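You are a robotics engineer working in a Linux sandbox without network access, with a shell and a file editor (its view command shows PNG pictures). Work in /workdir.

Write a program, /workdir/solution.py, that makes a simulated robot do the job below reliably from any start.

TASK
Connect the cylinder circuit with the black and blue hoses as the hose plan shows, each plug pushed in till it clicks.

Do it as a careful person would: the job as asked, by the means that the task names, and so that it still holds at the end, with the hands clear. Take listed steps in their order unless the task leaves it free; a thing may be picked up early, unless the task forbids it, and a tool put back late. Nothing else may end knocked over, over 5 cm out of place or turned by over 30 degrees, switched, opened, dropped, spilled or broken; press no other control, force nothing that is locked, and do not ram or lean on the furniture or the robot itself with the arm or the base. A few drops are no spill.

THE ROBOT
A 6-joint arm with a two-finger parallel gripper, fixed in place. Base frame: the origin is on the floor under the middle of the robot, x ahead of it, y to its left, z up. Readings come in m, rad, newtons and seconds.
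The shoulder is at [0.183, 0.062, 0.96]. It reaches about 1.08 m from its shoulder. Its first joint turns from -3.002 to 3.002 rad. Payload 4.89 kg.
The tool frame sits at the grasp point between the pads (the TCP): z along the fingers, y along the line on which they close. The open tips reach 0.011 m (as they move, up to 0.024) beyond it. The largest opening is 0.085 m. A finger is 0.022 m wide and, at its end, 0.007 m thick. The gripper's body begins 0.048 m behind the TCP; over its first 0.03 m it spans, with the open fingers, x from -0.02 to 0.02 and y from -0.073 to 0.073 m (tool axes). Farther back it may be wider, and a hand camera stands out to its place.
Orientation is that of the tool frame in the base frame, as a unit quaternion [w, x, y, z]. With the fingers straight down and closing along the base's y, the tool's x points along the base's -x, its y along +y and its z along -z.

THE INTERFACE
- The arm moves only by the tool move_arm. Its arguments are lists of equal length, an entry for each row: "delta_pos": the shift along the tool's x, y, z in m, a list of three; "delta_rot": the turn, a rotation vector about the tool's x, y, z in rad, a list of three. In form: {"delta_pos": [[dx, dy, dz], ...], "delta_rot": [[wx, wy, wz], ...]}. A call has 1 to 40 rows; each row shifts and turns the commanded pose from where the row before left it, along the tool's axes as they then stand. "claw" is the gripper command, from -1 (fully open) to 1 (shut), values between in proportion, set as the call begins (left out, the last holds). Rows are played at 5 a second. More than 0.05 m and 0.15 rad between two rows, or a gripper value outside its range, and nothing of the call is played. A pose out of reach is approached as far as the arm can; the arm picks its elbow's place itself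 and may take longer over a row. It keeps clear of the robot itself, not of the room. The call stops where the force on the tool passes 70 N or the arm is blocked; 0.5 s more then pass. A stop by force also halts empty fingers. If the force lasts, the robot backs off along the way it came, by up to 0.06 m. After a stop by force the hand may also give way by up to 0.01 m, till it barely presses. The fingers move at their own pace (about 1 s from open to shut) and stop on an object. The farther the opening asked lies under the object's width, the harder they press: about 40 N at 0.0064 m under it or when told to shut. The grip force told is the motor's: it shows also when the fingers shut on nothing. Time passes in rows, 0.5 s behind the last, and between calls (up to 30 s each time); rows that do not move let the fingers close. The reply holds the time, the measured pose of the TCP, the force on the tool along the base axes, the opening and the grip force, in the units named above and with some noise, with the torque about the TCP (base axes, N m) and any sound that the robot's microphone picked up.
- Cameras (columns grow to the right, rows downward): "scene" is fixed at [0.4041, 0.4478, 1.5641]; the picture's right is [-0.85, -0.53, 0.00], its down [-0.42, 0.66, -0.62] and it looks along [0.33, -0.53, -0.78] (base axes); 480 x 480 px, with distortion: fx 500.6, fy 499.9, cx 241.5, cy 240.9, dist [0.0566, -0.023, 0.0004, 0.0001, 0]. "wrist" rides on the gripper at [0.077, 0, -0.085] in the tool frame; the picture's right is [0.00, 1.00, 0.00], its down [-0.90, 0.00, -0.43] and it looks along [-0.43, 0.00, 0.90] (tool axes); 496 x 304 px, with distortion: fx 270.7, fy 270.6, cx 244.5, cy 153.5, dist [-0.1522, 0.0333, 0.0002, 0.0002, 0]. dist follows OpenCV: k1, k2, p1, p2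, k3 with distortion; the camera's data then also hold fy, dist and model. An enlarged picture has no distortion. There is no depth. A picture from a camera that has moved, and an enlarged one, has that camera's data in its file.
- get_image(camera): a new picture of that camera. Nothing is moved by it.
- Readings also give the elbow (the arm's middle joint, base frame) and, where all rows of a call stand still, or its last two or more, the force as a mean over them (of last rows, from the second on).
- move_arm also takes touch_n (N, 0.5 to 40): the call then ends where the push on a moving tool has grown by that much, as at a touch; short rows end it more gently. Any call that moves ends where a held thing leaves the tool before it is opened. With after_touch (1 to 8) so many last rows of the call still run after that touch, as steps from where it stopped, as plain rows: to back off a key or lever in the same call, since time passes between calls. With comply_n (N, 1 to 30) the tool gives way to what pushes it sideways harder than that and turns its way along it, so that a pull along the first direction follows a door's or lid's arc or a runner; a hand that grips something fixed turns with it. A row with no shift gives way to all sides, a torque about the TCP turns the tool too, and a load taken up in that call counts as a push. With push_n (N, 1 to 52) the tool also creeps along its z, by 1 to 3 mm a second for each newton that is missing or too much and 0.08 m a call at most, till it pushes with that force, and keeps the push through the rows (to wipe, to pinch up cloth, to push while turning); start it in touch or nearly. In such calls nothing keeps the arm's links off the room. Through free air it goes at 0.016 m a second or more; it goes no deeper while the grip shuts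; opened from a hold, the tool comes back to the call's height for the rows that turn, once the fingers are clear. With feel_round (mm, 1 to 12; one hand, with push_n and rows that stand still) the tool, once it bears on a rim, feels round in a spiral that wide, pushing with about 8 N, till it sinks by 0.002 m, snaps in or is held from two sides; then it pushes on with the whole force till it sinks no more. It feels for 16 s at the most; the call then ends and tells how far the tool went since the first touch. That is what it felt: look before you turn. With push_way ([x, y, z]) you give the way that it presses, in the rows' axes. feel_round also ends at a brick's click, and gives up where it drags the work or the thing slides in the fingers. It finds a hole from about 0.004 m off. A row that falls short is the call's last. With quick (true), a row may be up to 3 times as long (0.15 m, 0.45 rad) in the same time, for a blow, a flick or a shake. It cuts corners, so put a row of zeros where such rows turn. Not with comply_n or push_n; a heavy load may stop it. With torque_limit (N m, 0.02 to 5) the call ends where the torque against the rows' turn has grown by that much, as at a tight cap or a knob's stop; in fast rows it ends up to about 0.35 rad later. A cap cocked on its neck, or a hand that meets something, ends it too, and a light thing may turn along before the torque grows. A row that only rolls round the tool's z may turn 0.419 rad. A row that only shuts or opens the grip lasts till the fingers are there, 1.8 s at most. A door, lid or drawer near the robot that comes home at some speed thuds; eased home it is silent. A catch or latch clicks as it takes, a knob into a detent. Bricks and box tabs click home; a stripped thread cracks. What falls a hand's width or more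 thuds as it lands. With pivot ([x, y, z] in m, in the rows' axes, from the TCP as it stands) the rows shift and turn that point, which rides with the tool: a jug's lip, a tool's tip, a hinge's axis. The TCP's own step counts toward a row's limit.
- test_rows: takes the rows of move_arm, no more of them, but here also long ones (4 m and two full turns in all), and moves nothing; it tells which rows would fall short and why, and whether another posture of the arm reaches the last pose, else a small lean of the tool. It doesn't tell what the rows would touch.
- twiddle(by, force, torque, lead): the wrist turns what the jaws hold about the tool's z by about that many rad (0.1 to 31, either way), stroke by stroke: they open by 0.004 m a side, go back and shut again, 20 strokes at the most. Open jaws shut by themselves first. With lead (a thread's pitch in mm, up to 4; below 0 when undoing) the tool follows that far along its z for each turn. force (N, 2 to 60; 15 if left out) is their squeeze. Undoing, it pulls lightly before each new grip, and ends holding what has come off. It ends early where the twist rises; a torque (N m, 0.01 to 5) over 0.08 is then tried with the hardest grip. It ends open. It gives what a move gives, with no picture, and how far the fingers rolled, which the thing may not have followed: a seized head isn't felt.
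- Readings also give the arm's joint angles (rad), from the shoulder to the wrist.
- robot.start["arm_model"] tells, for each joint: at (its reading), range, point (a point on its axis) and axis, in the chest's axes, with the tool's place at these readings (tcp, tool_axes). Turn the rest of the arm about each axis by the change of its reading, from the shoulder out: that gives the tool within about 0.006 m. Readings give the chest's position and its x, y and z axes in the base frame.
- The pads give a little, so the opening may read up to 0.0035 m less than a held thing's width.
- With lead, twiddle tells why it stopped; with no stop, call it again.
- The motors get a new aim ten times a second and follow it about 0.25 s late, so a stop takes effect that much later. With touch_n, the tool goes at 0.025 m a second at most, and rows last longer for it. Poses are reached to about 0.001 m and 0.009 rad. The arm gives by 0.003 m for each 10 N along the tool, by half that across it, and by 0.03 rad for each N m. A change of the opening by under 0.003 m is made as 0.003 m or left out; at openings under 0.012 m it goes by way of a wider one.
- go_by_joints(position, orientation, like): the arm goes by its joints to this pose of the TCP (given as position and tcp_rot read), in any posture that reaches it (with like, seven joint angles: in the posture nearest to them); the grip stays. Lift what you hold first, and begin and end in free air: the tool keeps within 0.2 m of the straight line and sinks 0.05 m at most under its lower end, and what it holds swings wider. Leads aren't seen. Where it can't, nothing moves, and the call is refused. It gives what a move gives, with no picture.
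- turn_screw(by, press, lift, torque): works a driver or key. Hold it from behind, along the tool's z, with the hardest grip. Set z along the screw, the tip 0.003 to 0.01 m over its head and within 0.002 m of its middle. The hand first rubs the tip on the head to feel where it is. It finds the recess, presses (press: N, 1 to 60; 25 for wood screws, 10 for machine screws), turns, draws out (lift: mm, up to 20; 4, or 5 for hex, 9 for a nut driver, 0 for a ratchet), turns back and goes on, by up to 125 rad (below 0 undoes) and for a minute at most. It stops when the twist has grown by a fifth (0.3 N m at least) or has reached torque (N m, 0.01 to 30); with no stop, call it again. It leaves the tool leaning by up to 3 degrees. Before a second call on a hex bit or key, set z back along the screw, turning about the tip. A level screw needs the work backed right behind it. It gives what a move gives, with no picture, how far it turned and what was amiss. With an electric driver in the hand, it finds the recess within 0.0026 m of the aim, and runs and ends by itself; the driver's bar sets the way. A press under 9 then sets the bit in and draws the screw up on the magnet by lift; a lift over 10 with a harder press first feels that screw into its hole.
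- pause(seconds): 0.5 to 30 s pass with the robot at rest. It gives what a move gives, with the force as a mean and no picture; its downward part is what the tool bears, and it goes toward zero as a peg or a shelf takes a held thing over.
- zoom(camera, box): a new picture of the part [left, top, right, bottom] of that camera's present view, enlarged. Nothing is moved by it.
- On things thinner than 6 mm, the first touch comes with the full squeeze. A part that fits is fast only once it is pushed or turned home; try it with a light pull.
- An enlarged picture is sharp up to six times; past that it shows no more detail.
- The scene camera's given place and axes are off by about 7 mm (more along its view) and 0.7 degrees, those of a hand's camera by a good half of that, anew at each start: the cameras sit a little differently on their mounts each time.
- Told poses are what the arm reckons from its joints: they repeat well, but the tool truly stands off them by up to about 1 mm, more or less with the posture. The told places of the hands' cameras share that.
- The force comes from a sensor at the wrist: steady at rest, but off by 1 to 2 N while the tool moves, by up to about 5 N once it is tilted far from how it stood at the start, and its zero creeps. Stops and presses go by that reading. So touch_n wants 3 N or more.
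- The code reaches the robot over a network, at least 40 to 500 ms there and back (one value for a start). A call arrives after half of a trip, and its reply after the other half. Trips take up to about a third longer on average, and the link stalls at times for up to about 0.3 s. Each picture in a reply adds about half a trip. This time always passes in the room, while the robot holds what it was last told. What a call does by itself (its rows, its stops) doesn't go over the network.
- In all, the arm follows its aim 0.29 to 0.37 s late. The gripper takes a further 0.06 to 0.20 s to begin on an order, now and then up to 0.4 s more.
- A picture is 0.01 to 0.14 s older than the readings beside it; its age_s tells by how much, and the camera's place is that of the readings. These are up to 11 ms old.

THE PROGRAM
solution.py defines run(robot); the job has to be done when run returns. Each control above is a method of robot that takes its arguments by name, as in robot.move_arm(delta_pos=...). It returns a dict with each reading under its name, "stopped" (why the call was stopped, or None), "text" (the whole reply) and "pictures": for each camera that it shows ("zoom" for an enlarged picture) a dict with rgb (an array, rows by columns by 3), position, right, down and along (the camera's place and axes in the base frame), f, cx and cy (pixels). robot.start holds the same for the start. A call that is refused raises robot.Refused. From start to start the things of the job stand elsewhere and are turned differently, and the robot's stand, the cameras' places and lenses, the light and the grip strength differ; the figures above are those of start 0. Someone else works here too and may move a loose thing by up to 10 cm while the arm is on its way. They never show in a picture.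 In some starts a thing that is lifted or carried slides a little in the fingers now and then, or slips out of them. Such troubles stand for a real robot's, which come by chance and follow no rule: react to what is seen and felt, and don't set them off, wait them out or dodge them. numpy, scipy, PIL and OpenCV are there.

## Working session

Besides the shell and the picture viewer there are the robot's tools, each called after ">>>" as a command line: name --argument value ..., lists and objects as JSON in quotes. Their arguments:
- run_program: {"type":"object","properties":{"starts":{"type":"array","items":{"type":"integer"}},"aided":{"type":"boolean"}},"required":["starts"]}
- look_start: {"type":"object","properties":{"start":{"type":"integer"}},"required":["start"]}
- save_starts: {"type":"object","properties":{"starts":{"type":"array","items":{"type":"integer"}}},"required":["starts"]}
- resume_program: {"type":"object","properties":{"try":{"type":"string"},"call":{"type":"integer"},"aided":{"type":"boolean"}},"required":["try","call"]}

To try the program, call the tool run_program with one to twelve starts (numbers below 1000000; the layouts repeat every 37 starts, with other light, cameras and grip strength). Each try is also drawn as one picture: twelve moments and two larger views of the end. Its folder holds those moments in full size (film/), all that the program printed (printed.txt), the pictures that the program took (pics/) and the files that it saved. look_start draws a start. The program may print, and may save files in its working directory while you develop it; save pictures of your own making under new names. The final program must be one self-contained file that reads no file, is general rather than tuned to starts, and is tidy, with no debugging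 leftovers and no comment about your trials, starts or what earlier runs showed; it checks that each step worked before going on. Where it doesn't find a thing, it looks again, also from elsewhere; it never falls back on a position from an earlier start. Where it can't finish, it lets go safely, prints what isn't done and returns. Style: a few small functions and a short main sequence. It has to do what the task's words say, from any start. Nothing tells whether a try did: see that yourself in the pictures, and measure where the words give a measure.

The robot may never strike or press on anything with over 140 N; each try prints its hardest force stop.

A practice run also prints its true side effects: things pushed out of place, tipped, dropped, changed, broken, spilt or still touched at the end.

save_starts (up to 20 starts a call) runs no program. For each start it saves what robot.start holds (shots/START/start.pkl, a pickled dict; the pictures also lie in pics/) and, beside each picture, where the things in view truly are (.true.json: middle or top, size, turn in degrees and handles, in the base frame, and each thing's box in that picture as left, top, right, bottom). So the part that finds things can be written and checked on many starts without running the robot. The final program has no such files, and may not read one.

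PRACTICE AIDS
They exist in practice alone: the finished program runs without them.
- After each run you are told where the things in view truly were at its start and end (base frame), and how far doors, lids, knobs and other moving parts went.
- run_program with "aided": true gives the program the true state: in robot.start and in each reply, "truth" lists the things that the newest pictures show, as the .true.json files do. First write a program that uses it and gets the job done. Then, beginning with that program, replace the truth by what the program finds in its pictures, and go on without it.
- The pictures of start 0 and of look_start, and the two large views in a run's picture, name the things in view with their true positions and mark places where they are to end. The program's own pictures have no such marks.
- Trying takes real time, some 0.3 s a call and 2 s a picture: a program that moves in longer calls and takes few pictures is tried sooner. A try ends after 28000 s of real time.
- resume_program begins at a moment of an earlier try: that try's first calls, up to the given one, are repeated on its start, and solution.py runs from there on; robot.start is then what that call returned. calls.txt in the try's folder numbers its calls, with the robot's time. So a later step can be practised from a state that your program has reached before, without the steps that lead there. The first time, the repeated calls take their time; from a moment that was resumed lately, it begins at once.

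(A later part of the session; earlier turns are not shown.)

```bash
cd /workdir; python3 -c "
import json,pickle,numpy as np
for i in range(37):
    t=json.load(open(f'shots/{i}/pics/000_scene.true.json'))['things']
    d=pickle.load(open(f'shots/{i}/start.pkl','rb'))
    s=d['pictures']['scene']
    print(i,'tcp',d['position'],d['tcp_rot'],'sh',d['arm_model']['point'][0],d['chest position'],'cam',s['position'], round(s['f']), round(d['pictures']['wrist']['f']))
    print('    ',' '.join(f\"{x['name'][:3]}({x['centre'][0]:.2f},{x['centre'][1]:.2f},{x['centre'][2]:.3f},{x['yaw']:.0f},{x['tilt']})\" for x in t if 'plug' in x['name']), set(x['name'] for x in t if 'hose' not in x['name']))
"
cat > solution.py <<'E'
import numpy as np, pickle
from scipy.spatial.transform import Rotation as Rot
def pose(r):
    q=r['tcp_rot']; return np.array(r['position']), Rot.from_quat([q[1],q[2],q[3],q[0]]).as_matrix()
class A:
    def __init__(s,robot):
        s.robot=robot; s.p,s.R=pose(robot.start)
    def go(s,p,R,**kw):
        p=np.array(p,float)
        w=Rot.from_matrix(s.R.T@R).as_rotvec()
        n=int(max(1,np.ceil(np.linalg.norm(p-s.p)/0.045),np.ceil(np.linalg.norm(w)/0.14)))
        dp=[];dr=[];Rc=s.R
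        for i in range(n):
            dp.append((Rc.T@((p-s.p)/n)).tolist()); dr.append((w/n).tolist()); Rc=Rc@Rot.from_rotvec(w/n).as_matrix()
        r=s.robot.move_arm(delta_pos=dp,delta_rot=dr,**kw)
        s.p,s.R=p,R
        print(r['text'], r.keys(), r['pictures'].keys())
        return r
def run(robot):
    a=A(robot)
    R0=a.R.copy()
    robot.zoom(camera='scene',box=[0,50,200,250])
    robot.zoom(camera='scene',box=[40,210,160,330])
    robot.zoom(camera='scene',box=[130,140,250,260])
    a.go([0.7,0,1.05],R0)
    robot.get_image(camera='wrist')
    robot.get_image(camera='scene')
    a.go([0.8,0.1,0.87],R0)
    robot.get_image(camera='wrist')
    robot.zoom(camera='wrist',box=[150,100,350,300])
    a.go([0.8,0.0,0.82],R0)
    robot.get_image(camera='wrist')
    robot.zoom(camera='wrist',box=[150,100,350,300])
    a.go([0.8,-0.15,0.82],R0)
    robot.get_image(camera='wrist')
    robot.zoom(camera='wrist',box=[150,100,350,300])
    robot.get_image(camera='scene')
E
```

```text
0 tcp [0.3455, -0.2712, 1.0313] [0.0, 0.0, 1.0, 0.0] sh [0.06, 0.0, 0.0] [-0.0001, -0.0002, 0.96] cam [0.4041 0.4478 1.5641] 501 271
     bla(0.81,0.19,0.746,-177,90) bla(0.83,-0.07,0.746,-176,90) bla(0.75,-0.04,0.746,179,90) bla(0.74,-0.30,0.746,176,90) blu(0.72,0.19,0.746,-172,90) blu(0.81,-0.21,0.746,-173,90) blu(0.66,0.21,0.746,-171,90) blu(0.76,-0.19,0.747,-74,88) blu(0.58,0.19,0.746,178,90) blu(0.61,-0.22,0.746,178,90) set()
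1 tcp [0.471, -0.2554, 1.1103] [0.0, 0.0, 1.0, 0.0] sh [0.06, 0.0, 0.0] [-0.0001, -0.0001, 0.9598] cam [0.3886 0.4579 1.3338] 440 271
     bla(0.70,-0.05,0.746,-175,90) bla(0.73,-0.30,0.746,179,90) bla(0.80,-0.23,0.746,156,90) bla(0.70,-0.47,0.746,156,90) blu(0.70,0.09,0.746,-173,90) blu(0.71,-0.32,0.746,-167,90) blu(0.60,0.08,0.746,165,90) blu(0.53,-0.33,0.746,165,90) blu(0.65,0.03,0.746,171,90) blu(0.62,-0.38,0.746,171,90) set()
2 tcp [0.5065, -0.2272, 1.1089] [0.0, 0.0, 1.0, 0.0] sh [0.06, 0.0, 0.0] [0.0002, -0.0, 0.9599] cam [0.176  0.6361 1.6657] 635 271
     bla(0.83,0.12,0.746,-179,90) bla(0.85,-0.14,0.746,179,90) bla(0.80,-0.07,0.746,-174,90) bla(0.79,-0.32,0.746,168,90) blu(0.68,0.20,0.746,-169,90) blu(0.76,-0.20,0.746,-171,90) blu(0.72,0.04,0.747,-99,88) blu(0.77,-0.36,0.746,-176,90) blu(0.61,0.04,0.746,177,90) blu(0.63,-0.37,0.746,177,90) set()
3 tcp [0.5477, -0.1852, 1.035] [0.001, 0.0, 1.0, 0.0] sh [0.06, 0.0, 0.0] [-0.0001, 0.0001, 0.96] cam [0.5974 0.5492 1.3711] 429 271
     bla(0.76,0.12,0.746,-174,90) bla(0.80,-0.14,0.746,-174,90) bla(0.69,-0.08,0.746,-179,90) bla(0.73,-0.33,0.746,-168,90) blu(0.68,0.01,0.746,161,90) blu(0.61,-0.39,0.746,162,90) blu(0.57,0.15,0.746,-176,90) blu(0.61,-0.26,0.747,-93,90) blu(0.67,0.13,0.746,167,90) blu(0.56,-0.26,0.746,156,90) set()
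4 tcp [0.504, 0.2904, 1.0359] [0.0, 0.0, 1.0, 0.0] sh [0.06, 0.0, 0.0] [0.0001, 0.0001, 0.9599] cam [0.3597 0.0273 1.7477] 539 271
     bla(0.68,-0.01,0.746,-169,90) bla(0.74,-0.26,0.746,-166,90) bla(0.66,-0.16,0.746,-176,90) bla(0.70,-0.42,0.746,-173,90) blu(0.73,-0.01,0.746,178,90) blu(0.64,-0.41,0.746,168,90) blu(0.63,-0.02,0.746,158,90) blu(0.54,-0.42,0.746,158,90) blu(0.63,0.07,0.746,161,90) blu(0.55,-0.33,0.746,164,90) {'coil spring'}
5 tcp [0.3668, -0.2642, 1.0744] [0.0, -0.002, 1.0, 0.001] sh [0.06, 0.0, 0.0] [-0.0001, -0.0001, 0.9601] cam [0.2585 0.3042 1.5114] 570 271
     bla(0.89,-0.01,0.746,160,90) bla(0.85,-0.27,0.746,159,90) bla(0.91,-0.14,0.746,164,90) bla(0.86,-0.39,0.746,175,90) blu(0.86,0.08,0.746,171,90) blu(0.83,-0.33,0.746,171,90) blu(0.67,0.10,0.746,178,90) blu(0.70,-0.31,0.746,178,90) blu(0.64,0.01,0.746,-179,90) blu(0.68,-0.39,0.746,-179,90) set()
6 tcp [0.4036, -0.2516, 1.047] [-0.001, 0.0, 1.0, -0.001] sh [0.06, 0.0, 0.0] [-0.0001, -0.0, 0.9601] cam [0.7421 0.5416 1.5097] 424 271
     bla(0.85,0.11,0.746,-171,90) bla(0.90,-0.14,0.746,-171,90) bla(0.79,0.04,0.746,164,90) bla(0.73,-0.21,0.746,164,90) blu(0.86,-0.01,0.746,163,90) blu(0.77,-0.41,0.746,163,90) blu(0.72,0.12,0.746,170,90) blu(0.69,-0.29,0.746,170,90) blu(0.64,0.04,0.746,176,90) blu(0.64,-0.37,0.746,176,90) set()
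7 tcp [0.5464, 0.1259, 1.029] [0.0, 0.0, 1.0, 0.0] sh [0.06, 0.0, 0.0] [0.0, 0.0, 0.9599] cam [0.4608 0.4628 1.4191] 488 271
     bla(0.82,0.03,0.746,178,90) bla(0.82,-0.23,0.746,179,90) bla(0.84,-0.12,0.747,-120,87) bla(0.73,-0.35,0.746,149,90) blu(0.74,0.09,0.746,-166,90) blu(0.82,-0.31,0.746,-170,90) blu(0.66,-0.04,0.746,179,90) blu(0.57,0.08,0.746,179,90) blu(0.60,-0.33,0.746,179,90) {'coil spring'}
8 tcp [0.5495, 0.11, 1.0486] [0.0, 0.0, 1.0, 0.0] sh [0.06, 0.0, 0.0] [-0.0002, 0.0002, 0.9598] cam [0.6447 0.3893 1.5517] 547 271
     bla(0.87,-0.00,0.746,143,90) bla(0.90,-0.26,0.747,-70,88) bla(0.90,-0.13,0.746,153,90) bla(0.79,-0.37,0.746,160,90) blu(0.85,-0.08,0.746,172,90) blu(0.72,-0.46,0.746,175,90) blu(0.81,0.10,0.746,-178,90) blu(0.80,-0.31,0.746,-153,90) blu(0.76,0.12,0.746,170,90) blu(0.72,-0.29,0.746,169,90) {'coil spring'}
9 tcp [0.5514, 0.1012, 1.0224] [0.001, 0.0, 1.0, 0.0] sh [0.06, 0.0, 0.0] [-0.0001, -0.0001, 0.96] cam [0.2508 0.724  1.6467] 635 271
     bla(0.67,0.12,0.746,-168,90) bla(0.73,-0.13,0.746,-168,90) bla(0.65,-0.10,0.746,175,90) bla(0.64,-0.35,0.746,175,90) blu(0.60,-0.04,0.746,165,90) blu(0.53,-0.44,0.746,165,90) blu(0.56,0.17,0.746,170,90) blu(0.53,-0.24,0.746,170,90) blu(0.48,0.05,0.746,176,90) blu(0.48,-0.36,0.746,176,90) {'coil spring'}
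10 tcp [0.4828, -0.1797, 1.0585] [0.0, 0.0, 1.0, 0.0] sh [0.06, 0.0, 0.0] [0.0, 0.0, 0.9601] cam [0.3275 0.3337 1.5034] 504 271
     bla(0.74,-0.04,0.746,156,90) bla(0.60,-0.26,0.747,-129,88) bla(0.65,-0.12,0.747,-75,88) bla(0.72,-0.37,0.746,-172,90) blu(0.66,-0.04,0.746,168,90) blu(0.59,-0.44,0.746,167,90) blu(0.64,0.12,0.746,-172,90) blu(0.70,-0.29,0.746,-172,90) blu(0.55,0.04,0.746,177,90) blu(0.56,-0.37,0.746,177,90) set()
11 tcp [0.5258, -0.2803, 1.0949] [0.0, 0.0, 1.0, 0.0] sh [0.06, 0.0, 0.0] [-0.0, -0.0001, 0.96] cam [0.4559 0.2634 1.5894] 495 271
     bla(0.69,0.01,0.746,7,90) bla(0.73,-0.25,0.746,-173,90) bla(0.64,-0.04,0.746,167,90) bla(0.56,-0.28,0.746,-176,90) blu(0.70,0.06,0.746,-169,90) blu(0.74,-0.34,0.746,-150,90) blu(0.60,0.00,0.746,160,90) blu(0.64,-0.40,0.746,-169,90) blu(0.50,-0.08,0.746,-173,90) blu(0.61,-0.48,0.746,-172,90) set()
12 tcp [0.4772, -0.2074, 1.0279] [0.0, 0.0, 1.0, 0.0] sh [0.06, 0.0, 0.0] [-0.0, 0.0, 0.9601] cam [0.3157 0.4222 1.3847] 481 271
     bla(0.81,0.04,0.746,177,90) bla(0.81,-0.22,0.746,177,90) bla(0.90,-0.11,0.746,152,90) bla(0.78,-0.34,0.746,152,90) blu(0.71,0.15,0.746,-179,90) blu(0.75,-0.26,0.746,-179,90) blu(0.67,0.15,0.746,179,90) blu(0.70,-0.25,0.746,179,90) blu(0.66,0.08,0.746,175,90) blu(0.66,-0.33,0.746,175,90) set()
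13 tcp [0.3097, -0.3466, 1.0744] [0.001, 0.0, 1.0, 0.0] sh [0.06, 0.0, 0.0] [-0.0, -0.0002, 0.96] cam [0.2668 0.6034 1.7357] 635 271
     bla(0.71,0.08,0.746,-164,90) bla(0.79,-0.17,0.746,-164,90) bla(0.70,-0.13,0.746,-164,90) bla(0.78,-0.38,0.746,-164,90) blu(0.67,-0.08,0.746,171,90) blu(0.65,-0.49,0.746,171,90) blu(0.53,0.09,0.746,-175,90) blu(0.65,-0.31,0.746,-168,90) blu(0.53,-0.02,0.746,-168,90) blu(0.62,-0.41,0.746,-175,90) set()
14 tcp [0.5568, -0.0655, 1.1069] [0.0, -0.001, 1.0, -0.001] sh [0.06, 0.0, 0.0] [-0.0001, -0.0001, 0.9599] cam [0.5621 0.5633 1.3849] 456 271
     bla(0.80,0.10,0.746,158,90) bla(0.71,-0.14,0.747,-112,87) bla(0.74,-0.01,0.747,-75,87) bla(0.80,-0.26,0.746,-165,90) blu(0.68,0.00,0.746,-175,90) blu(0.65,-0.41,0.746,-176,90) blu(0.64,0.18,0.746,-169,90) blu(0.76,-0.21,0.746,-171,90) blu(0.58,0.04,0.746,-161,90) blu(0.69,-0.35,0.746,-156,90) set()
15 tcp [0.5578, 0.0577, 1.0944] [0.001, 0.0, 1.0, 0.0] sh [0.06, 0.0, 0.0] [-0.0, -0.0, 0.9599] cam [0.5741 0.4671 1.527 ] 433 271
     bla(0.79,-0.02,0.746,-157,90) bla(0.79,-0.28,0.746,-179,90) bla(0.73,-0.02,0.746,-149,90) bla(0.85,-0.25,0.747,-68,89) blu(0.83,-0.00,0.746,179,90) blu(0.79,-0.41,0.746,176,90) blu(0.65,0.03,0.746,176,90) blu(0.66,-0.38,0.746,175,90) blu(0.64,0.14,0.746,172,90) blu(0.62,-0.27,0.746,172,90) {'coil spring'}
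16 tcp [0.4405, -0.1671, 1.0488] [-0.001, 0.0, 1.0, 0.0] sh [0.06, 0.0, 0.0] [-0.0001, -0.0, 0.9598] cam [0.4299 0.4823 1.4597] 434 271
     bla(0.85,0.12,0.746,-175,90) bla(0.88,-0.14,0.746,-175,90) bla(0.78,-0.05,0.747,-57,87) bla(0.89,-0.29,0.746,-163,90) blu(0.77,0.03,0.747,-91,89) blu(0.77,-0.38,0.746,179,90) blu(0.71,0.08,0.746,-172,90) blu(0.82,-0.32,0.746,-171,90) blu(0.72,0.18,0.746,-163,90) blu(0.82,-0.21,0.746,-167,90) set()
17 tcp [0.4504, -0.1811, 1.0614] [0.0, 0.0, 1.0, 0.0] sh [0.06, 0.0, 0.0] [0.0, -0.0, 0.96] cam [0.6026 0.4668 1.5707] 478 271
     bla(0.80,0.19,0.746,-163,90) bla(0.88,-0.06,0.746,177,90) bla(0.81,0.07,0.746,-174,90) bla(0.85,-0.18,0.747,-79,87) blu(0.88,0.06,0.747,-102,88) blu(0.80,-0.34,0.746,169,90) blu(0.71,0.08,0.746,-176,90) blu(0.72,-0.33,0.746,-176,90) blu(0.71,0.18,0.746,174,90) blu(0.69,-0.22,0.746,168,90) set()
18 tcp [0.4172, -0.3192, 1.0395] [0.0, -0.001, 1.0, 0.0] sh [0.06, 0.0, 0.0] [0.0, 0.0001, 0.96] cam [0.6054 0.6381 1.3639] 456 271
     bla(0.83,0.10,0.746,-180,90) bla(0.84,-0.16,0.746,-160,90) bla(0.85,0.00,0.746,146,90) bla(0.76,-0.24,0.746,170,90) blu(0.77,0.19,0.746,-175,90) blu(0.81,-0.21,0.746,-153,90) blu(0.73,0.08,0.746,172,90) blu(0.71,-0.33,0.746,172,90) blu(0.61,0.18,0.746,173,90) blu(0.59,-0.23,0.746,173,90) set()
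19 tcp [0.2998, -0.3609, 1.0221] [0.0, 0.0, 1.0, 0.0] sh [0.06, 0.0, 0.0] [0.0001, -0.0001, 0.9599] cam [0.5213 0.5184 1.5339] 528 271
     bla(0.89,0.07,0.746,163,90) bla(0.82,-0.19,0.746,163,90) bla(0.78,0.01,0.746,179,90) bla(0.79,-0.25,0.746,180,90) blu(0.72,0.19,0.746,177,90) blu(0.73,-0.22,0.746,177,90) blu(0.71,-0.01,0.746,172,90) blu(0.72,-0.42,0.746,175,90) blu(0.69,0.10,0.746,172,90) blu(0.67,-0.31,0.746,172,90) set()
20 tcp [0.2924, -0.3748, 1.0749] [0.0, -0.001, 1.0, 0.0] sh [0.06, 0.0, 0.0] [-0.0, -0.0002, 0.9599] cam [0.3327 0.3523 1.5408] 501 271
     bla(0.69,-0.03,0.746,-171,90) bla(0.75,-0.28,0.746,-170,90) bla(0.70,-0.12,0.746,116,90) bla(0.67,-0.37,0.746,170,90) blu(0.61,-0.02,0.746,176,90) blu(0.61,-0.43,0.746,175,90) blu(0.56,0.08,0.746,175,90) blu(0.57,-0.33,0.746,175,90) blu(0.53,0.01,0.746,172,90) blu(0.51,-0.39,0.746,172,90) set()
21 tcp [0.5597, -0.0271, 1.0437] [0.0, 0.0, 1.0, 0.0] sh [0.06, 0.0, 0.0] [0.0002, -0.0, 0.9599] cam [0.3317 0.5627 1.445 ] 527 271
     bla(0.75,0.10,0.746,171,90) bla(0.72,-0.15,0.746,171,90) bla(0.77,-0.02,0.746,-174,90) bla(0.80,-0.28,0.746,-174,90) blu(0.68,0.06,0.746,-179,90) blu(0.72,-0.34,0.746,-179,90) blu(0.54,0.18,0.746,-174,90) blu(0.62,-0.22,0.746,-175,90) blu(0.54,0.13,0.746,177,90) blu(0.55,-0.28,0.746,177,90) {'coil spring'}
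22 tcp [0.3701, -0.4317, 1.0402] [-0.001, -0.001, 1.0, -0.001] sh [0.06, 0.0, 0.0] [-0.0001, 0.0, 0.9602] cam [0.5134 0.4545 1.5192] 424 271
     bla(0.70,-0.01,0.746,-166,90) bla(0.77,-0.26,0.746,-166,90) bla(0.68,-0.13,0.746,-168,90) bla(0.74,-0.38,0.746,-168,90) blu(0.65,0.10,0.746,171,90) blu(0.62,-0.31,0.746,170,90) blu(0.66,-0.02,0.746,172,90) blu(0.64,-0.43,0.746,172,90) blu(0.60,0.07,0.746,167,90) blu(0.54,-0.33,0.746,167,90) set()
23 tcp [0.5691, 0.0076, 1.0733] [0.0, 0.0, 1.0, 0.0] sh [0.06, 0.0, 0.0] [0.0001, 0.0, 0.96] cam [0.1465 0.8289 2.0554] 635 271
     bla(0.70,0.12,0.746,-171,90) bla(0.74,-0.14,0.746,-176,90) bla(0.81,-0.20,0.746,-177,90) bla(0.83,-0.46,0.746,-177,90) blu(0.79,-0.00,0.746,165,90) blu(0.69,-0.40,0.746,167,90) blu(0.68,-0.05,0.746,171,90) blu(0.68,-0.46,0.746,174,90) blu(0.56,0.03,0.746,179,90) blu(0.59,-0.38,0.746,179,90) {'coil spring'}
24 tcp [0.3947, -0.209, 1.0934] [0.0, 0.001, 1.0, -0.001] sh [0.06, 0.0, 0.0] [0.0, -0.0001, 0.9601] cam [0.3815 0.5739 1.8405] 635 271
     bla(0.77,0.14,0.746,169,90) bla(0.73,-0.12,0.746,169,90) bla(0.69,-0.06,0.746,171,90) bla(0.69,-0.32,0.746,-178,90) blu(0.68,0.01,0.746,164,90) blu(0.57,-0.39,0.746,169,90) blu(0.58,0.05,0.746,-178,90) blu(0.62,-0.36,0.747,-84,89) blu(0.58,0.17,0.746,169,90) blu(0.54,-0.24,0.746,169,90) set()
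25 tcp [0.5272, 0.2264, 1.1074] [0.0, 0.0, 1.0, 0.0] sh [0.06, 0.0, 0.0] [0.0001, -0.0002, 0.96] cam [0.4967 0.762  1.7782] 635 271
     bla(0.83,-0.03,0.746,-172,90) bla(0.88,-0.29,0.746,-172,90) bla(0.76,-0.09,0.746,-178,90) bla(0.81,-0.34,0.746,-163,90) blu(0.74,-0.03,0.746,175,90) blu(0.77,-0.44,0.746,-180,90) blu(0.63,0.07,0.746,-170,90) blu(0.72,-0.33,0.746,-169,90) blu(0.70,-0.16,0.747,-103,88) blu(0.71,-0.56,0.746,-180,90) {'coil spring'}
26 tcp [0.5534, -0.0873, 1.0718] [0.0, 0.0, 1.0, 0.0] sh [0.06, 0.0, 0.0] [-0.0, -0.0, 0.9598] cam [0.2094 0.3494 1.4873] 513 271
     bla(0.69,0.17,0.746,-176,90) bla(0.71,-0.09,0.746,173,90) bla(0.74,0.10,0.746,-105,90) bla(0.65,-0.14,0.746,159,90) blu(0.64,0.01,0.746,167,90) blu(0.50,-0.37,0.746,172,90) blu(0.53,0.00,0.746,162,90) blu(0.57,-0.39,0.746,-136,90) blu(0.62,0.08,0.746,151,90) blu(0.62,-0.32,0.746,171,90) set()
27 tcp [0.6087, 0.103, 1.0887] [0.0, 0.001, 1.0, 0.0] sh [0.06, 0.0, 0.0] [-0.0, -0.0001, 0.9601] cam [0.4346 0.6054 1.7107] 635 271
     bla(0.84,-0.04,0.746,-178,90) bla(0.87,-0.29,0.747,-80,87) bla(0.88,-0.13,0.746,175,90) bla(0.84,-0.39,0.746,172,90) blu(0.80,-0.10,0.746,165,90) blu(0.73,-0.51,0.746,165,90) blu(0.78,0.07,0.746,168,90) blu(0.73,-0.34,0.746,168,90) blu(0.72,0.02,0.746,163,90) blu(0.63,-0.38,0.746,163,90) {'coil spring'}
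28 tcp [0.4267, 0.2656, 1.0546] [0.0, 0.0, 1.0, 0.0] sh [0.06, 0.0, 0.0] [-0.0, 0.0001, 0.9601] cam [0.4531 0.5836 1.5059] 565 271
     bla(0.89,0.07,0.746,-179,90) bla(0.91,-0.19,0.746,-179,90) bla(0.85,-0.23,0.746,-180,90) bla(0.86,-0.48,0.746,-180,90) blu(0.78,-0.08,0.746,168,90) blu(0.73,-0.49,0.746,168,90) blu(0.63,0.09,0.746,-177,90) blu(0.70,-0.32,0.746,-177,90) blu(0.64,-0.07,0.746,179,90) blu(0.66,-0.48,0.746,178,90) {'coil spring'}
29 tcp [0.4275, -0.1863, 1.0837] [-0.001, 0.0, 1.0, 0.0] sh [0.06, 0.0, 0.0] [-0.0, 0.0001, 0.96] cam [0.4079 0.226  1.6127] 511 271
     bla(0.72,0.04,0.746,176,90) bla(0.71,-0.22,0.746,176,90) bla(0.76,-0.19,0.746,-179,90) bla(0.77,-0.45,0.746,-179,90) blu(0.70,-0.11,0.746,178,90) blu(0.72,-0.52,0.746,178,90) blu(0.64,0.12,0.746,178,90) blu(0.67,-0.28,0.746,178,90) blu(0.55,-0.04,0.746,-174,90) blu(0.63,-0.45,0.746,-174,90) set()
30 tcp [0.3692, -0.3766, 1.0147] [0.0, 0.0, 1.0, 0.0] sh [0.06, 0.0, 0.0] [0.0002, 0.0002, 0.96] cam [0.0835 0.7833 1.5388] 635 271
     bla(0.82,0.20,0.746,-180,90) bla(0.83,-0.05,0.746,-180,90) bla(0.82,0.02,0.746,173,90) bla(0.80,-0.24,0.746,173,90) blu(0.68,-0.00,0.746,-177,90) blu(0.74,-0.41,0.746,180,90) blu(0.74,0.10,0.746,168,90) blu(0.72,-0.31,0.747,-95,88) blu(0.61,0.12,0.746,178,90) blu(0.64,-0.29,0.746,178,90) set()
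31 tcp [0.4988, -0.191, 1.1055] [0.0, 0.0, 1.0, 0.0] sh [0.06, 0.0, 0.0] [-0.0001, 0.0003, 0.9601] cam [0.3552 0.5349 1.8213] 635 271
     bla(0.84,0.12,0.746,170,90) bla(0.86,-0.14,0.747,-100,90) bla(0.90,0.04,0.746,153,90) bla(0.78,-0.19,0.747,-126,87) blu(0.75,0.11,0.747,-92,90) blu(0.81,-0.29,0.746,180,90) blu(0.77,0.20,0.746,-174,90) blu(0.72,-0.20,0.746,174,90) blu(0.79,-0.01,0.747,-101,88) blu(0.76,-0.42,0.746,175,90) set()
32 tcp [0.3498, -0.422, 1.056] [0.0, 0.0, 1.0, 0.001] sh [0.06, 0.0, 0.0] [0.0001, -0.0001, 0.9599] cam [0.4314 0.2474 1.6461] 581 271
     bla(0.77,-0.04,0.746,-161,90) bla(0.81,-0.29,0.746,175,90) bla(0.85,-0.19,0.746,-174,90) bla(0.89,-0.45,0.746,-171,90) blu(0.85,0.06,0.746,179,90) blu(0.92,-0.34,0.746,-180,90) blu(0.72,-0.08,0.746,170,90) blu(0.75,-0.49,0.746,-177,90) blu(0.72,0.07,0.746,163,90) blu(0.64,-0.34,0.746,163,90) set()
33 tcp [0.5844, -0.2346, 1.0209] [0.0, 0.0, 1.0, 0.0] sh [0.06, 0.0, 0.0] [-0.0, -0.0, 0.9599] cam [0.2971 0.3078 1.462 ] 500 271
     bla(0.77,0.03,0.746,-172,90) bla(0.82,-0.23,0.747,-78,89) bla(0.76,-0.11,0.746,-177,90) bla(0.84,-0.35,0.746,-44,90) blu(0.75,0.15,0.746,175,90) blu(0.74,-0.26,0.746,174,90) blu(0.87,0.02,0.746,166,90) blu(0.78,-0.38,0.746,175,90) blu(0.65,0.02,0.746,178,90) blu(0.67,-0.39,0.746,178,90) set()
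34 tcp [0.468, -0.2661, 1.0657] [0.0, 0.0, 1.0, 0.0] sh [0.06, 0.0, 0.0] [0.0, 0.0001, 0.96] cam [0.418  0.3764 1.5496] 441 271
     bla(0.68,-0.03,0.746,-167,90) bla(0.75,-0.28,0.746,-167,90) bla(0.62,0.01,0.746,163,90) bla(0.59,-0.25,0.746,173,90) blu(0.60,-0.06,0.747,-86,88) blu(0.62,-0.47,0.746,180,90) blu(0.56,0.09,0.746,179,90) blu(0.57,-0.32,0.746,179,90) blu(0.55,0.17,0.746,171,90) blu(0.52,-0.24,0.746,171,90) set()
35 tcp [0.528, 0.1876, 1.0566] [0.0, 0.0, 1.0, 0.0] sh [0.06, 0.0, 0.0] [-0.0001, -0.0001, 0.96] cam [ 0.3576 -0.1838  1.6657] 498 271
     bla(0.80,0.01,0.746,170,90) bla(0.76,-0.25,0.747,-112,87) bla(0.68,-0.04,0.746,-176,90) bla(0.71,-0.30,0.746,-176,90) blu(0.70,0.09,0.746,-176,90) blu(0.78,-0.31,0.746,173,90) blu(0.65,0.13,0.746,171,90) blu(0.62,-0.28,0.746,170,90) blu(0.53,0.16,0.746,178,90) blu(0.55,-0.25,0.746,178,90) {'coil spring'}
36 tcp [0.4394, -0.0089, 1.0162] [0.001, 0.0, 1.0, 0.0] sh [0.06, 0.0, 0.0] [0.0, 0.0001, 0.96] cam [0.4391 0.4364 1.357 ] 455 271
     bla(0.70,0.00,0.746,-168,90) bla(0.77,-0.25,0.746,-146,90) bla(0.79,-0.05,0.746,159,90) bla(0.69,-0.29,0.746,30,90) blu(0.64,-0.01,0.746,-174,90) blu(0.68,-0.41,0.746,-174,90) blu(0.59,-0.09,0.746,-172,90) blu(0.66,-0.49,0.747,-80,89) blu(0.68,-0.10,0.746,-177,90) blu(0.61,-0.50,0.746,171,90) {'coil spring'}
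```

>>> run_program --starts '[0]' --aided true

```text
start 0: the program ran to its end; ended at 10 s after 16 calls; force stops 0; side effects: none; picture: runs/004_start0/film.png
truly, at the start (base frame, m): black hose middle [0.818, 0.057, 0.743]; black hose plug middle [0.805, 0.186, 0.746], turned -177.0 degrees; black hose plug middle [0.831, -0.072, 0.746], turned -176.0 degrees; black hose middle [0.745, -0.174, 0.743]; black hose plug middle [0.751, -0.045, 0.746], turned 179.0 degrees; black hose plug middle [0.74, -0.304, 0.746], turned 176.0 degrees; blue hose middle [0.769, -0.007, 0.743]; blue hose plug middle [0.725, 0.193, 0.746], turned -172.0 degrees; blue hose plug middle [0.814, -0.207, 0.746], turned -173.0 degrees; blue hose middle [0.713, 0.011, 0.743]; blue hose plug middle [0.663, 0.209, 0.746], turned -171.0 degrees; blue hose plug middle [0.764, -0.187, 0.747], turned -74.0 degrees; blue hose middle [0.597, -0.018, 0.743]; blue hose plug middle [0.585, 0.186, 0.746], turned 178.0 degrees; blue hose plug middle [0.609, -0.222, 0.746], turned 178.0 degrees
truly, at the end (base frame, m): black hose middle [0.818, 0.057, 0.743]; black hose plug middle [0.805, 0.186, 0.746], turned -177.0 degrees; black hose plug middle [0.831, -0.072, 0.746], turned -176.0 degrees; black hose middle [0.745, -0.174, 0.743]; black hose plug middle [0.751, -0.045, 0.746], turned 179.0 degrees; black hose plug middle [0.74, -0.304, 0.746], turned 176.0 degrees; blue hose middle [0.769, -0.007, 0.743]; blue hose plug middle [0.725, 0.193, 0.746], turned -172.0 degrees; blue hose plug middle [0.814, -0.207, 0.746], turned -173.0 degrees; blue hose middle [0.713, 0.011, 0.743]; blue hose plug middle [0.663, 0.209, 0.746], turned -171.0 degrees; blue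 hose plug middle [0.764, -0.187, 0.747], turned -74.0 degrees; blue hose middle [0.597, -0.018, 0.743]; blue hose plug middle [0.585, 0.186, 0.746], turned 178.0 degrees; blue hose plug middle [0.609, -0.222, 0.746], turned 178.0 degrees; hose plan middle [1.072, -0.014, 0.873], turned -88.0 degrees
z of: [3.142, -2.793]
chest position: [-0.0001, -0.0002, 0.96]
chest axes: [[1.0, 0.0001, 0.0], [-0.0001, 1.0, 0.0], [0.0, 0.0, 1.0]] dict_keys(['stopped', 'text', 'time_s', 'position', 'tcp_rot', 'ft_force', 'wrist_torque', 'finger_gap', 'grasp_force', 'joint angles', 'elbow', "joints allow a turn about the tool's z of", 'chest position', 'chest axes', 'truth', 'pictures']) dict_keys([])
time_s: 5.6
position: [0.7997, 0.1, 0.8705]
tcp_rot: [-0.002, 0.0, 1.0, -0.001]
ft_force: [-0.1, -0.6, 0.3]
wrist_torque: [0.11, -0.04, 0.02]
finger_gap: 0.0852
grasp_force: 0.0
joint angles: [-0.045, 0.719, 0.0, 1.29, 2.007, 1.573, -0.045]
elbow: [0.34, -0.0059, 1.28]
joints allow a turn about the tool's z of: [2.967, -2.967]
chest position: [-0.0001, -0.0002, 0.96]
chest axes: [[1.0, 0.0001, 0.0], [-0.0001, 1.0, 0.0], [0.0, 0.0, 1.0]] dict_keys(['stopped', 'text', 'time_s', 'position', 'tcp_rot', 'ft_force', 'wrist_torque', 'finger_gap', 'grasp_force', 'joint angles', 'elbow', "joints allow a turn about the tool's z of", 'chest position', 'chest axes', 'truth', 'pictures']) dict_keys([])
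time_s: 7.4
position: [0.8004, 0.0002, 0.8206]
tcp_rot: [0.0, 0.0, 1.0, 0.001]
ft_force: [-0.6, -0.8, 0.5]
wrist_torque: [0.1, -0.1, -0.01]
finger_gap: 0.0852
grasp_force: 0.0
joint angles: [-0.183, 0.763, 0.0, 1.358, 2.121, 1.569, -0.182]
elbow: [0.35, -0.0459, 1.2671]
joints allow a turn about the tool's z of: [3.142, -2.793]
chest position: [-0.0001, -0.0003, 0.96]
chest axes: [[1.0, -0.0001, 0.0], [0.0001, 1.0, 0.0001], [0.0, -0.0001, 1.0]] dict_keys(['stopped', 'text', 'time_s', 'position', 'tcp_rot', 'ft_force', 'wrist_torque', 'finger_gap', 'grasp_force', 'joint angles', 'elbow', "joints allow a turn about the tool's z of", 'chest position', 'chest axes', 'truth', 'pictures']) dict_keys([])
time_s: 9.3
position: [0.7998, -0.1498, 0.8203]
tcp_rot: [0.0, 0.0, 1.0, 0.001]
ft_force: [0.2, -0.1, 0.3]
wrist_torque: [-0.02, 0.0, 0.03]
finger_gap: 0.0852
grasp_force: 0.1
joint angles: [-0.379, 0.794, 0.0, 1.299, 2.091, 1.569, -0.379]
elbow: [0.3439, -0.1061, 1.2581]
joints allow a turn about the tool's z of: [3.316, -2.618]
chest position: [-0.0001, -0.0003, 0.96]
chest axes: [[1.0, -0.0001, 0.0], [0.0001, 1.0, 0.0], [0.0, 0.0, 1.0]] dict_keys(['stopped', 'text', 'time_s', 'position', 'tcp_rot', 'ft_force', 'wrist_torque', 'finger_gap', 'grasp_force', 'joint angles', 'elbow', "joints allow a turn about the tool's z of", 'chest position', 'chest axes', 'truth', 'pictures']) dict_keys([])
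```

```bash
cd /workdir; ls -R runs/004_start0; cat runs/004_start0/calls.txt; head -40 runs/004_start0/printed.txt
```

```text
runs/004_start0:
calls.txt
film
film.png
pics
printed.txt
solution.py

runs/004_start0/film:
00_0s.png
01_0s.png
02_4s.png
03_4s.png
04_4s.png
05_9s.png
06_9s.png
07_10s.png
08_10s.png
09_10s.png
10_10s.png
11_10s.png

runs/004_start0/pics:
000_scene.json
000_scene.png
000_wrist.json
000_wrist.png
001_zoom.json
001_zoom.png
002_zoom.json
002_zoom.png
003_zoom.json
003_zoom.png
005_wrist.json
005_wrist.png
006_scene.json
006_scene.png
008_wrist.json
008_wrist.png
009_zoom.json
009_zoom.png
011_wrist.json
011_wrist.png
012_zoom.json
012_zoom.png
015_wrist.json
015_wrist.png
016_zoom.json
016_zoom.png
017_scene.json
017_scene.png
1 0.1 s zoom
2 0.2 s zoom
3 0.4 s zoom
4 3.3 s move_arm
5 3.4 s get_image
6 3.6 s get_image
7 5.6 s move_arm
8 5.7 s get_image
9 6.0 s zoom
10 7.4 s move_arm
11 7.5 s get_image
12 7.7 s zoom
13 9.3 s move_arm
14 9.4 s get_image
15 9.5 s zoom
16 9.7 s get_image
time_s: 3.3
position: [0.6996, 0.0009, 1.0498]
tcp_rot: [-0.001, 0.0, 1.0, 0.0]
ft_force: [0.0, -0.7, 0.0]
wrist_torque: [0.09, -0.04, 0.0]
finger_gap: 0.0852
grasp_force: 0.1
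joint angles: [-0.209, 0.335, 0.0, 1.412, 1.747, 1.573, -0.209]
elbow: [0.1978, -0.022, 1.3609]
joints allow a turn about the tool's z of: [3.142, -2.793]
chest position: [-0.0001, -0.0002, 0.96]
chest axes: [[1.0, 0.0001, 0.0], [-0.0001, 1.0, 0.0], [0.0, 0.0, 1.0]] dict_keys(['stopped', 'text', 'time_s', 'position', 'tcp_rot', 'ft_force', 'wrist_torque', 'finger_gap', 'grasp_force', 'joint angles', 'elbow', "joints allow a turn about the tool's z of", 'chest position', 'chest axes', 'truth', 'pictures']) dict_keys([])
time_s: 5.6
position: [0.7997, 0.1, 0.8705]
tcp_rot: [-0.002, 0.0, 1.0, -0.001]
ft_force: [-0.1, -0.6, 0.3]
wrist_torque: [0.11, -0.04, 0.02]
finger_gap: 0.0852
grasp_force: 0.0
joint angles: [-0.045, 0.719, 0.0, 1.29, 2.007, 1.573, -0.045]
elbow: [0.34, -0.0059, 1.28]
joints allow a turn about the tool's z of: [2.967, -2.967]
chest position: [-0.0001, -0.0002, 0.96]
chest axes: [[1.0, 0.0001, 0.0], [-0.0001, 1.0, 0.0], [0.0, 0.0, 1.0]] dict_keys(['stopped', 'text', 'time_s', 'position', 'tcp_rot', 'ft_force', 'wrist_torque', 'finger_gap', 'grasp_force', 'joint angles', 'elbow', "joints allow a turn about the tool's z of", 'chest position', 'chest axes', 'truth', 'pictures']) dict_keys([])
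time_s: 7.4
position: [0.8004, 0.0002, 0.8206]
tcp_rot: [0.0, 0.0, 1.0, 0.001]
ft_force: [-0.6, -0.8, 0.5]
wrist_torque: [0.1, -0.1, -0.01]
finger_gap: 0.0852
grasp_force: 0.0
joint angles: [-0.183, 0.763, 0.0, 1.358, 2.121, 1.569, -0.182]
elbow: [0.35, -0.0459, 1.2671]
joints allow a turn about the tool's z of: [3.142, -2.793]
chest position: [-0.0001, -0.0003, 0.96]
chest axes: [[1.0, -0.0001, 0.0], [0.0001, 1.0, 0.0001], [0.0, -0.0001, 1.0]] dict_keys(['stopped', 'text', 'time_s', 'position', 'tcp_rot', 'ft_force', 'wrist_torque', 'finger_gap', 'grasp_force', 'joint angles', 'elbow', "joints allow a turn about the tool's z of", 'chest position', 'chest axes', 'truth', 'pictures']) dict_keys([])
time_s: 9.3
position: [0.7998, -0.1498, 0.8203]
tcp_rot: [0.0, 0.0, 1.0, 0.001]
ft_force: [0.2, -0.1, 0.3]
```

View /workdir/runs/004_start0/film.png

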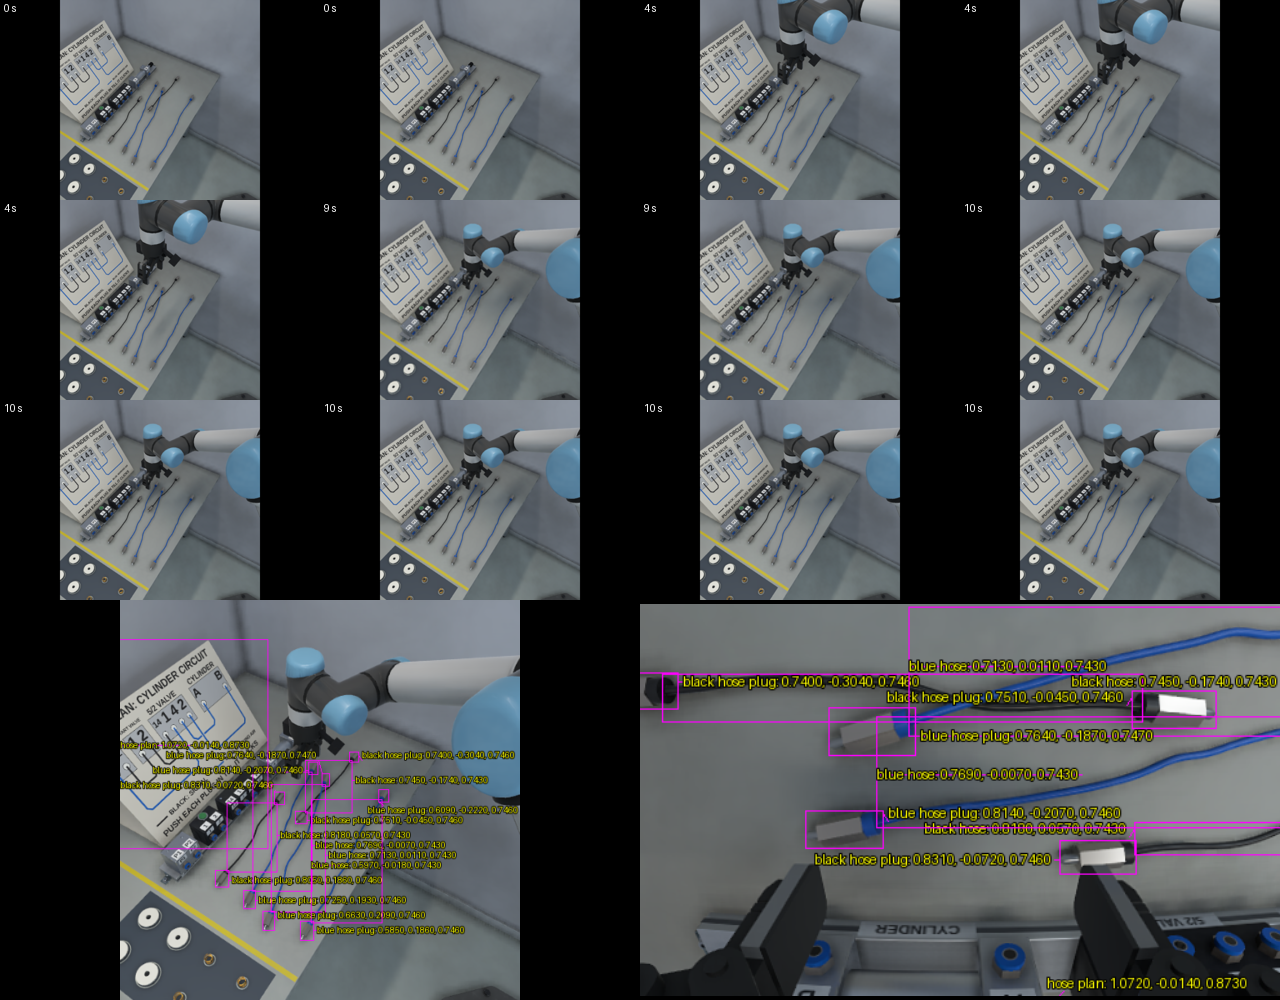

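```bash
cd /workdir; cat > mont.py <<'E'
import sys,cv2,numpy as np
def mont(files,out,cols=2,scale=1.0):
    ims=[cv2.imread(f) if isinstance(f,str) else f for f in files]
    ims=[cv2.resize(i,None,fx=scale,fy=scale,interpolation=cv2.INTER_CUBIC if scale>1 else cv2.INTER_AREA) for i in ims]
    h=max(i.shape[0] for i in ims); w=max(i.shape[1] for i in ims)
    rows=(len(ims)+cols-1)//cols
    m=np.zeros((rows*h,cols*w,3),np.uint8)
    for k,i in enumerate(ims):
        y,x=k//cols*h,k%cols*w
        m[y:y+i.shape[0],x:x+i.shape[1]]=i
        if isinstance(files[k],str): cv2.putText(m,files[k].split('/')[-1],(x+3,y+12),0,0.4,(0,255,255),1)
    cv2.imwrite(out,m)
if __name__=='__main__':
    mont(sys.argv[4:],sys.argv[1],int(sys.argv[2]),float(sys.argv[3]))
E
P=runs/004_start0/pics; python3 mont.py pics/a.png 3 1 $P/00[123]_zoom.png $P/0{09,12,16}_zoom.png; python3 mont.py pics/b.png 2 1.5 $P/0{05,08,11,15}_wrist.png; cat $P/001_zoom.json $P/012_zoom.json; file $P/*.png
```

```text
{"position": [0.4041, 0.4478, 1.5641], "right": [-0.8456, -0.5338, 0.0], "down": [-0.4176, 0.6616, -0.6228], "along": [0.3325, -0.5267, -0.7824], "f": 1208.3, "cx": 577.7, "cy": 457.8, "age_s": 0.09}{"position": [0.7231, -0.0003, 0.9049], "right": [-0.0003, 1.0, 0.0001], "down": [0.9027, 0.0003, 0.4303], "along": [0.4302, 0.0002, -0.9027], "f": 388.8, "cx": 239.1, "cy": 79.1, "age_s": 0.054}bash: file: command not found
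```

View /workdir/pics/a.png

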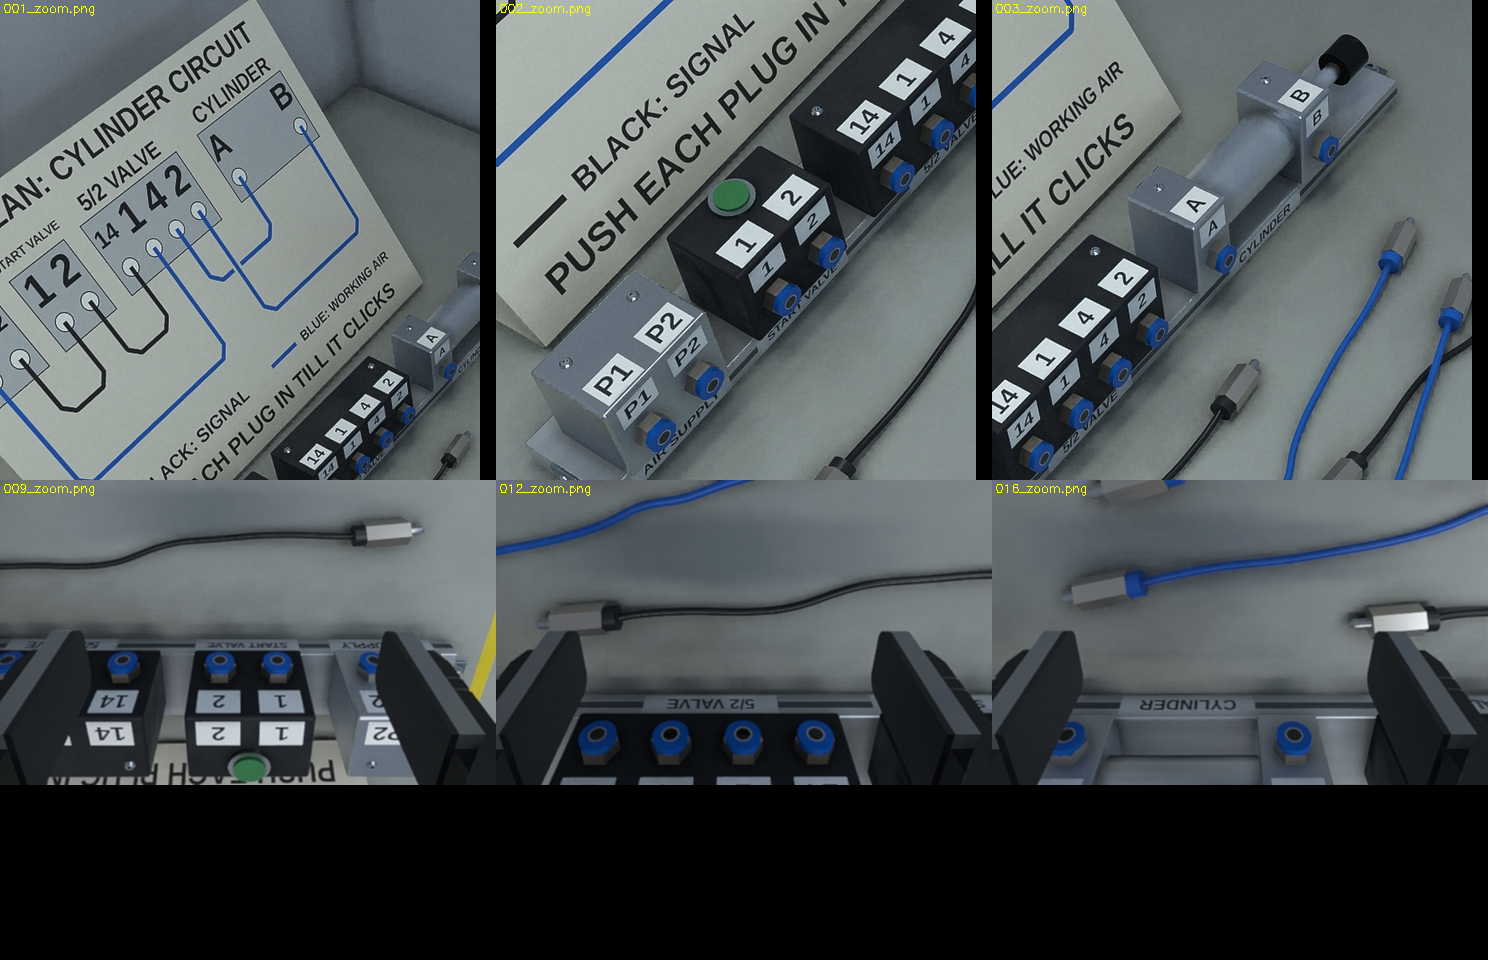

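View /workdir/pics/b.png

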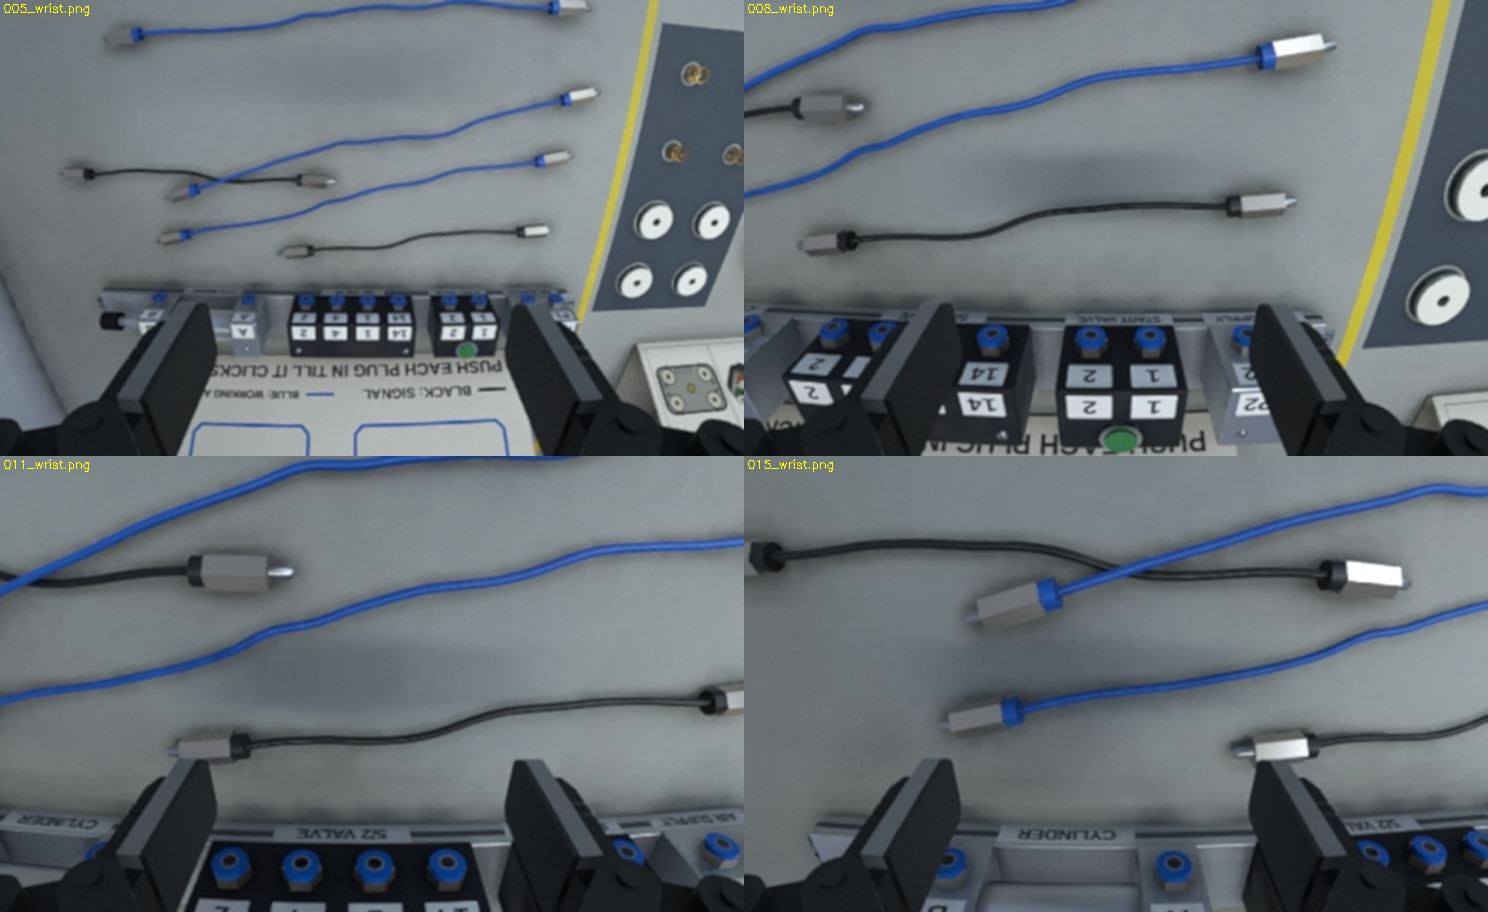

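```bash
cd /workdir; python3 -c "
import pickle,numpy as np,cv2
from mont import mont
ims=[pickle.load(open(f'shots/{i}/start.pkl','rb'))['pictures']['scene']['rgb'][:,:,::-1].copy() for i in range(18,37)]
mont([i[:330,:300].copy() for i in ims],'pics/m2.png',5,1.1)
"
```

```text
(no output)
```

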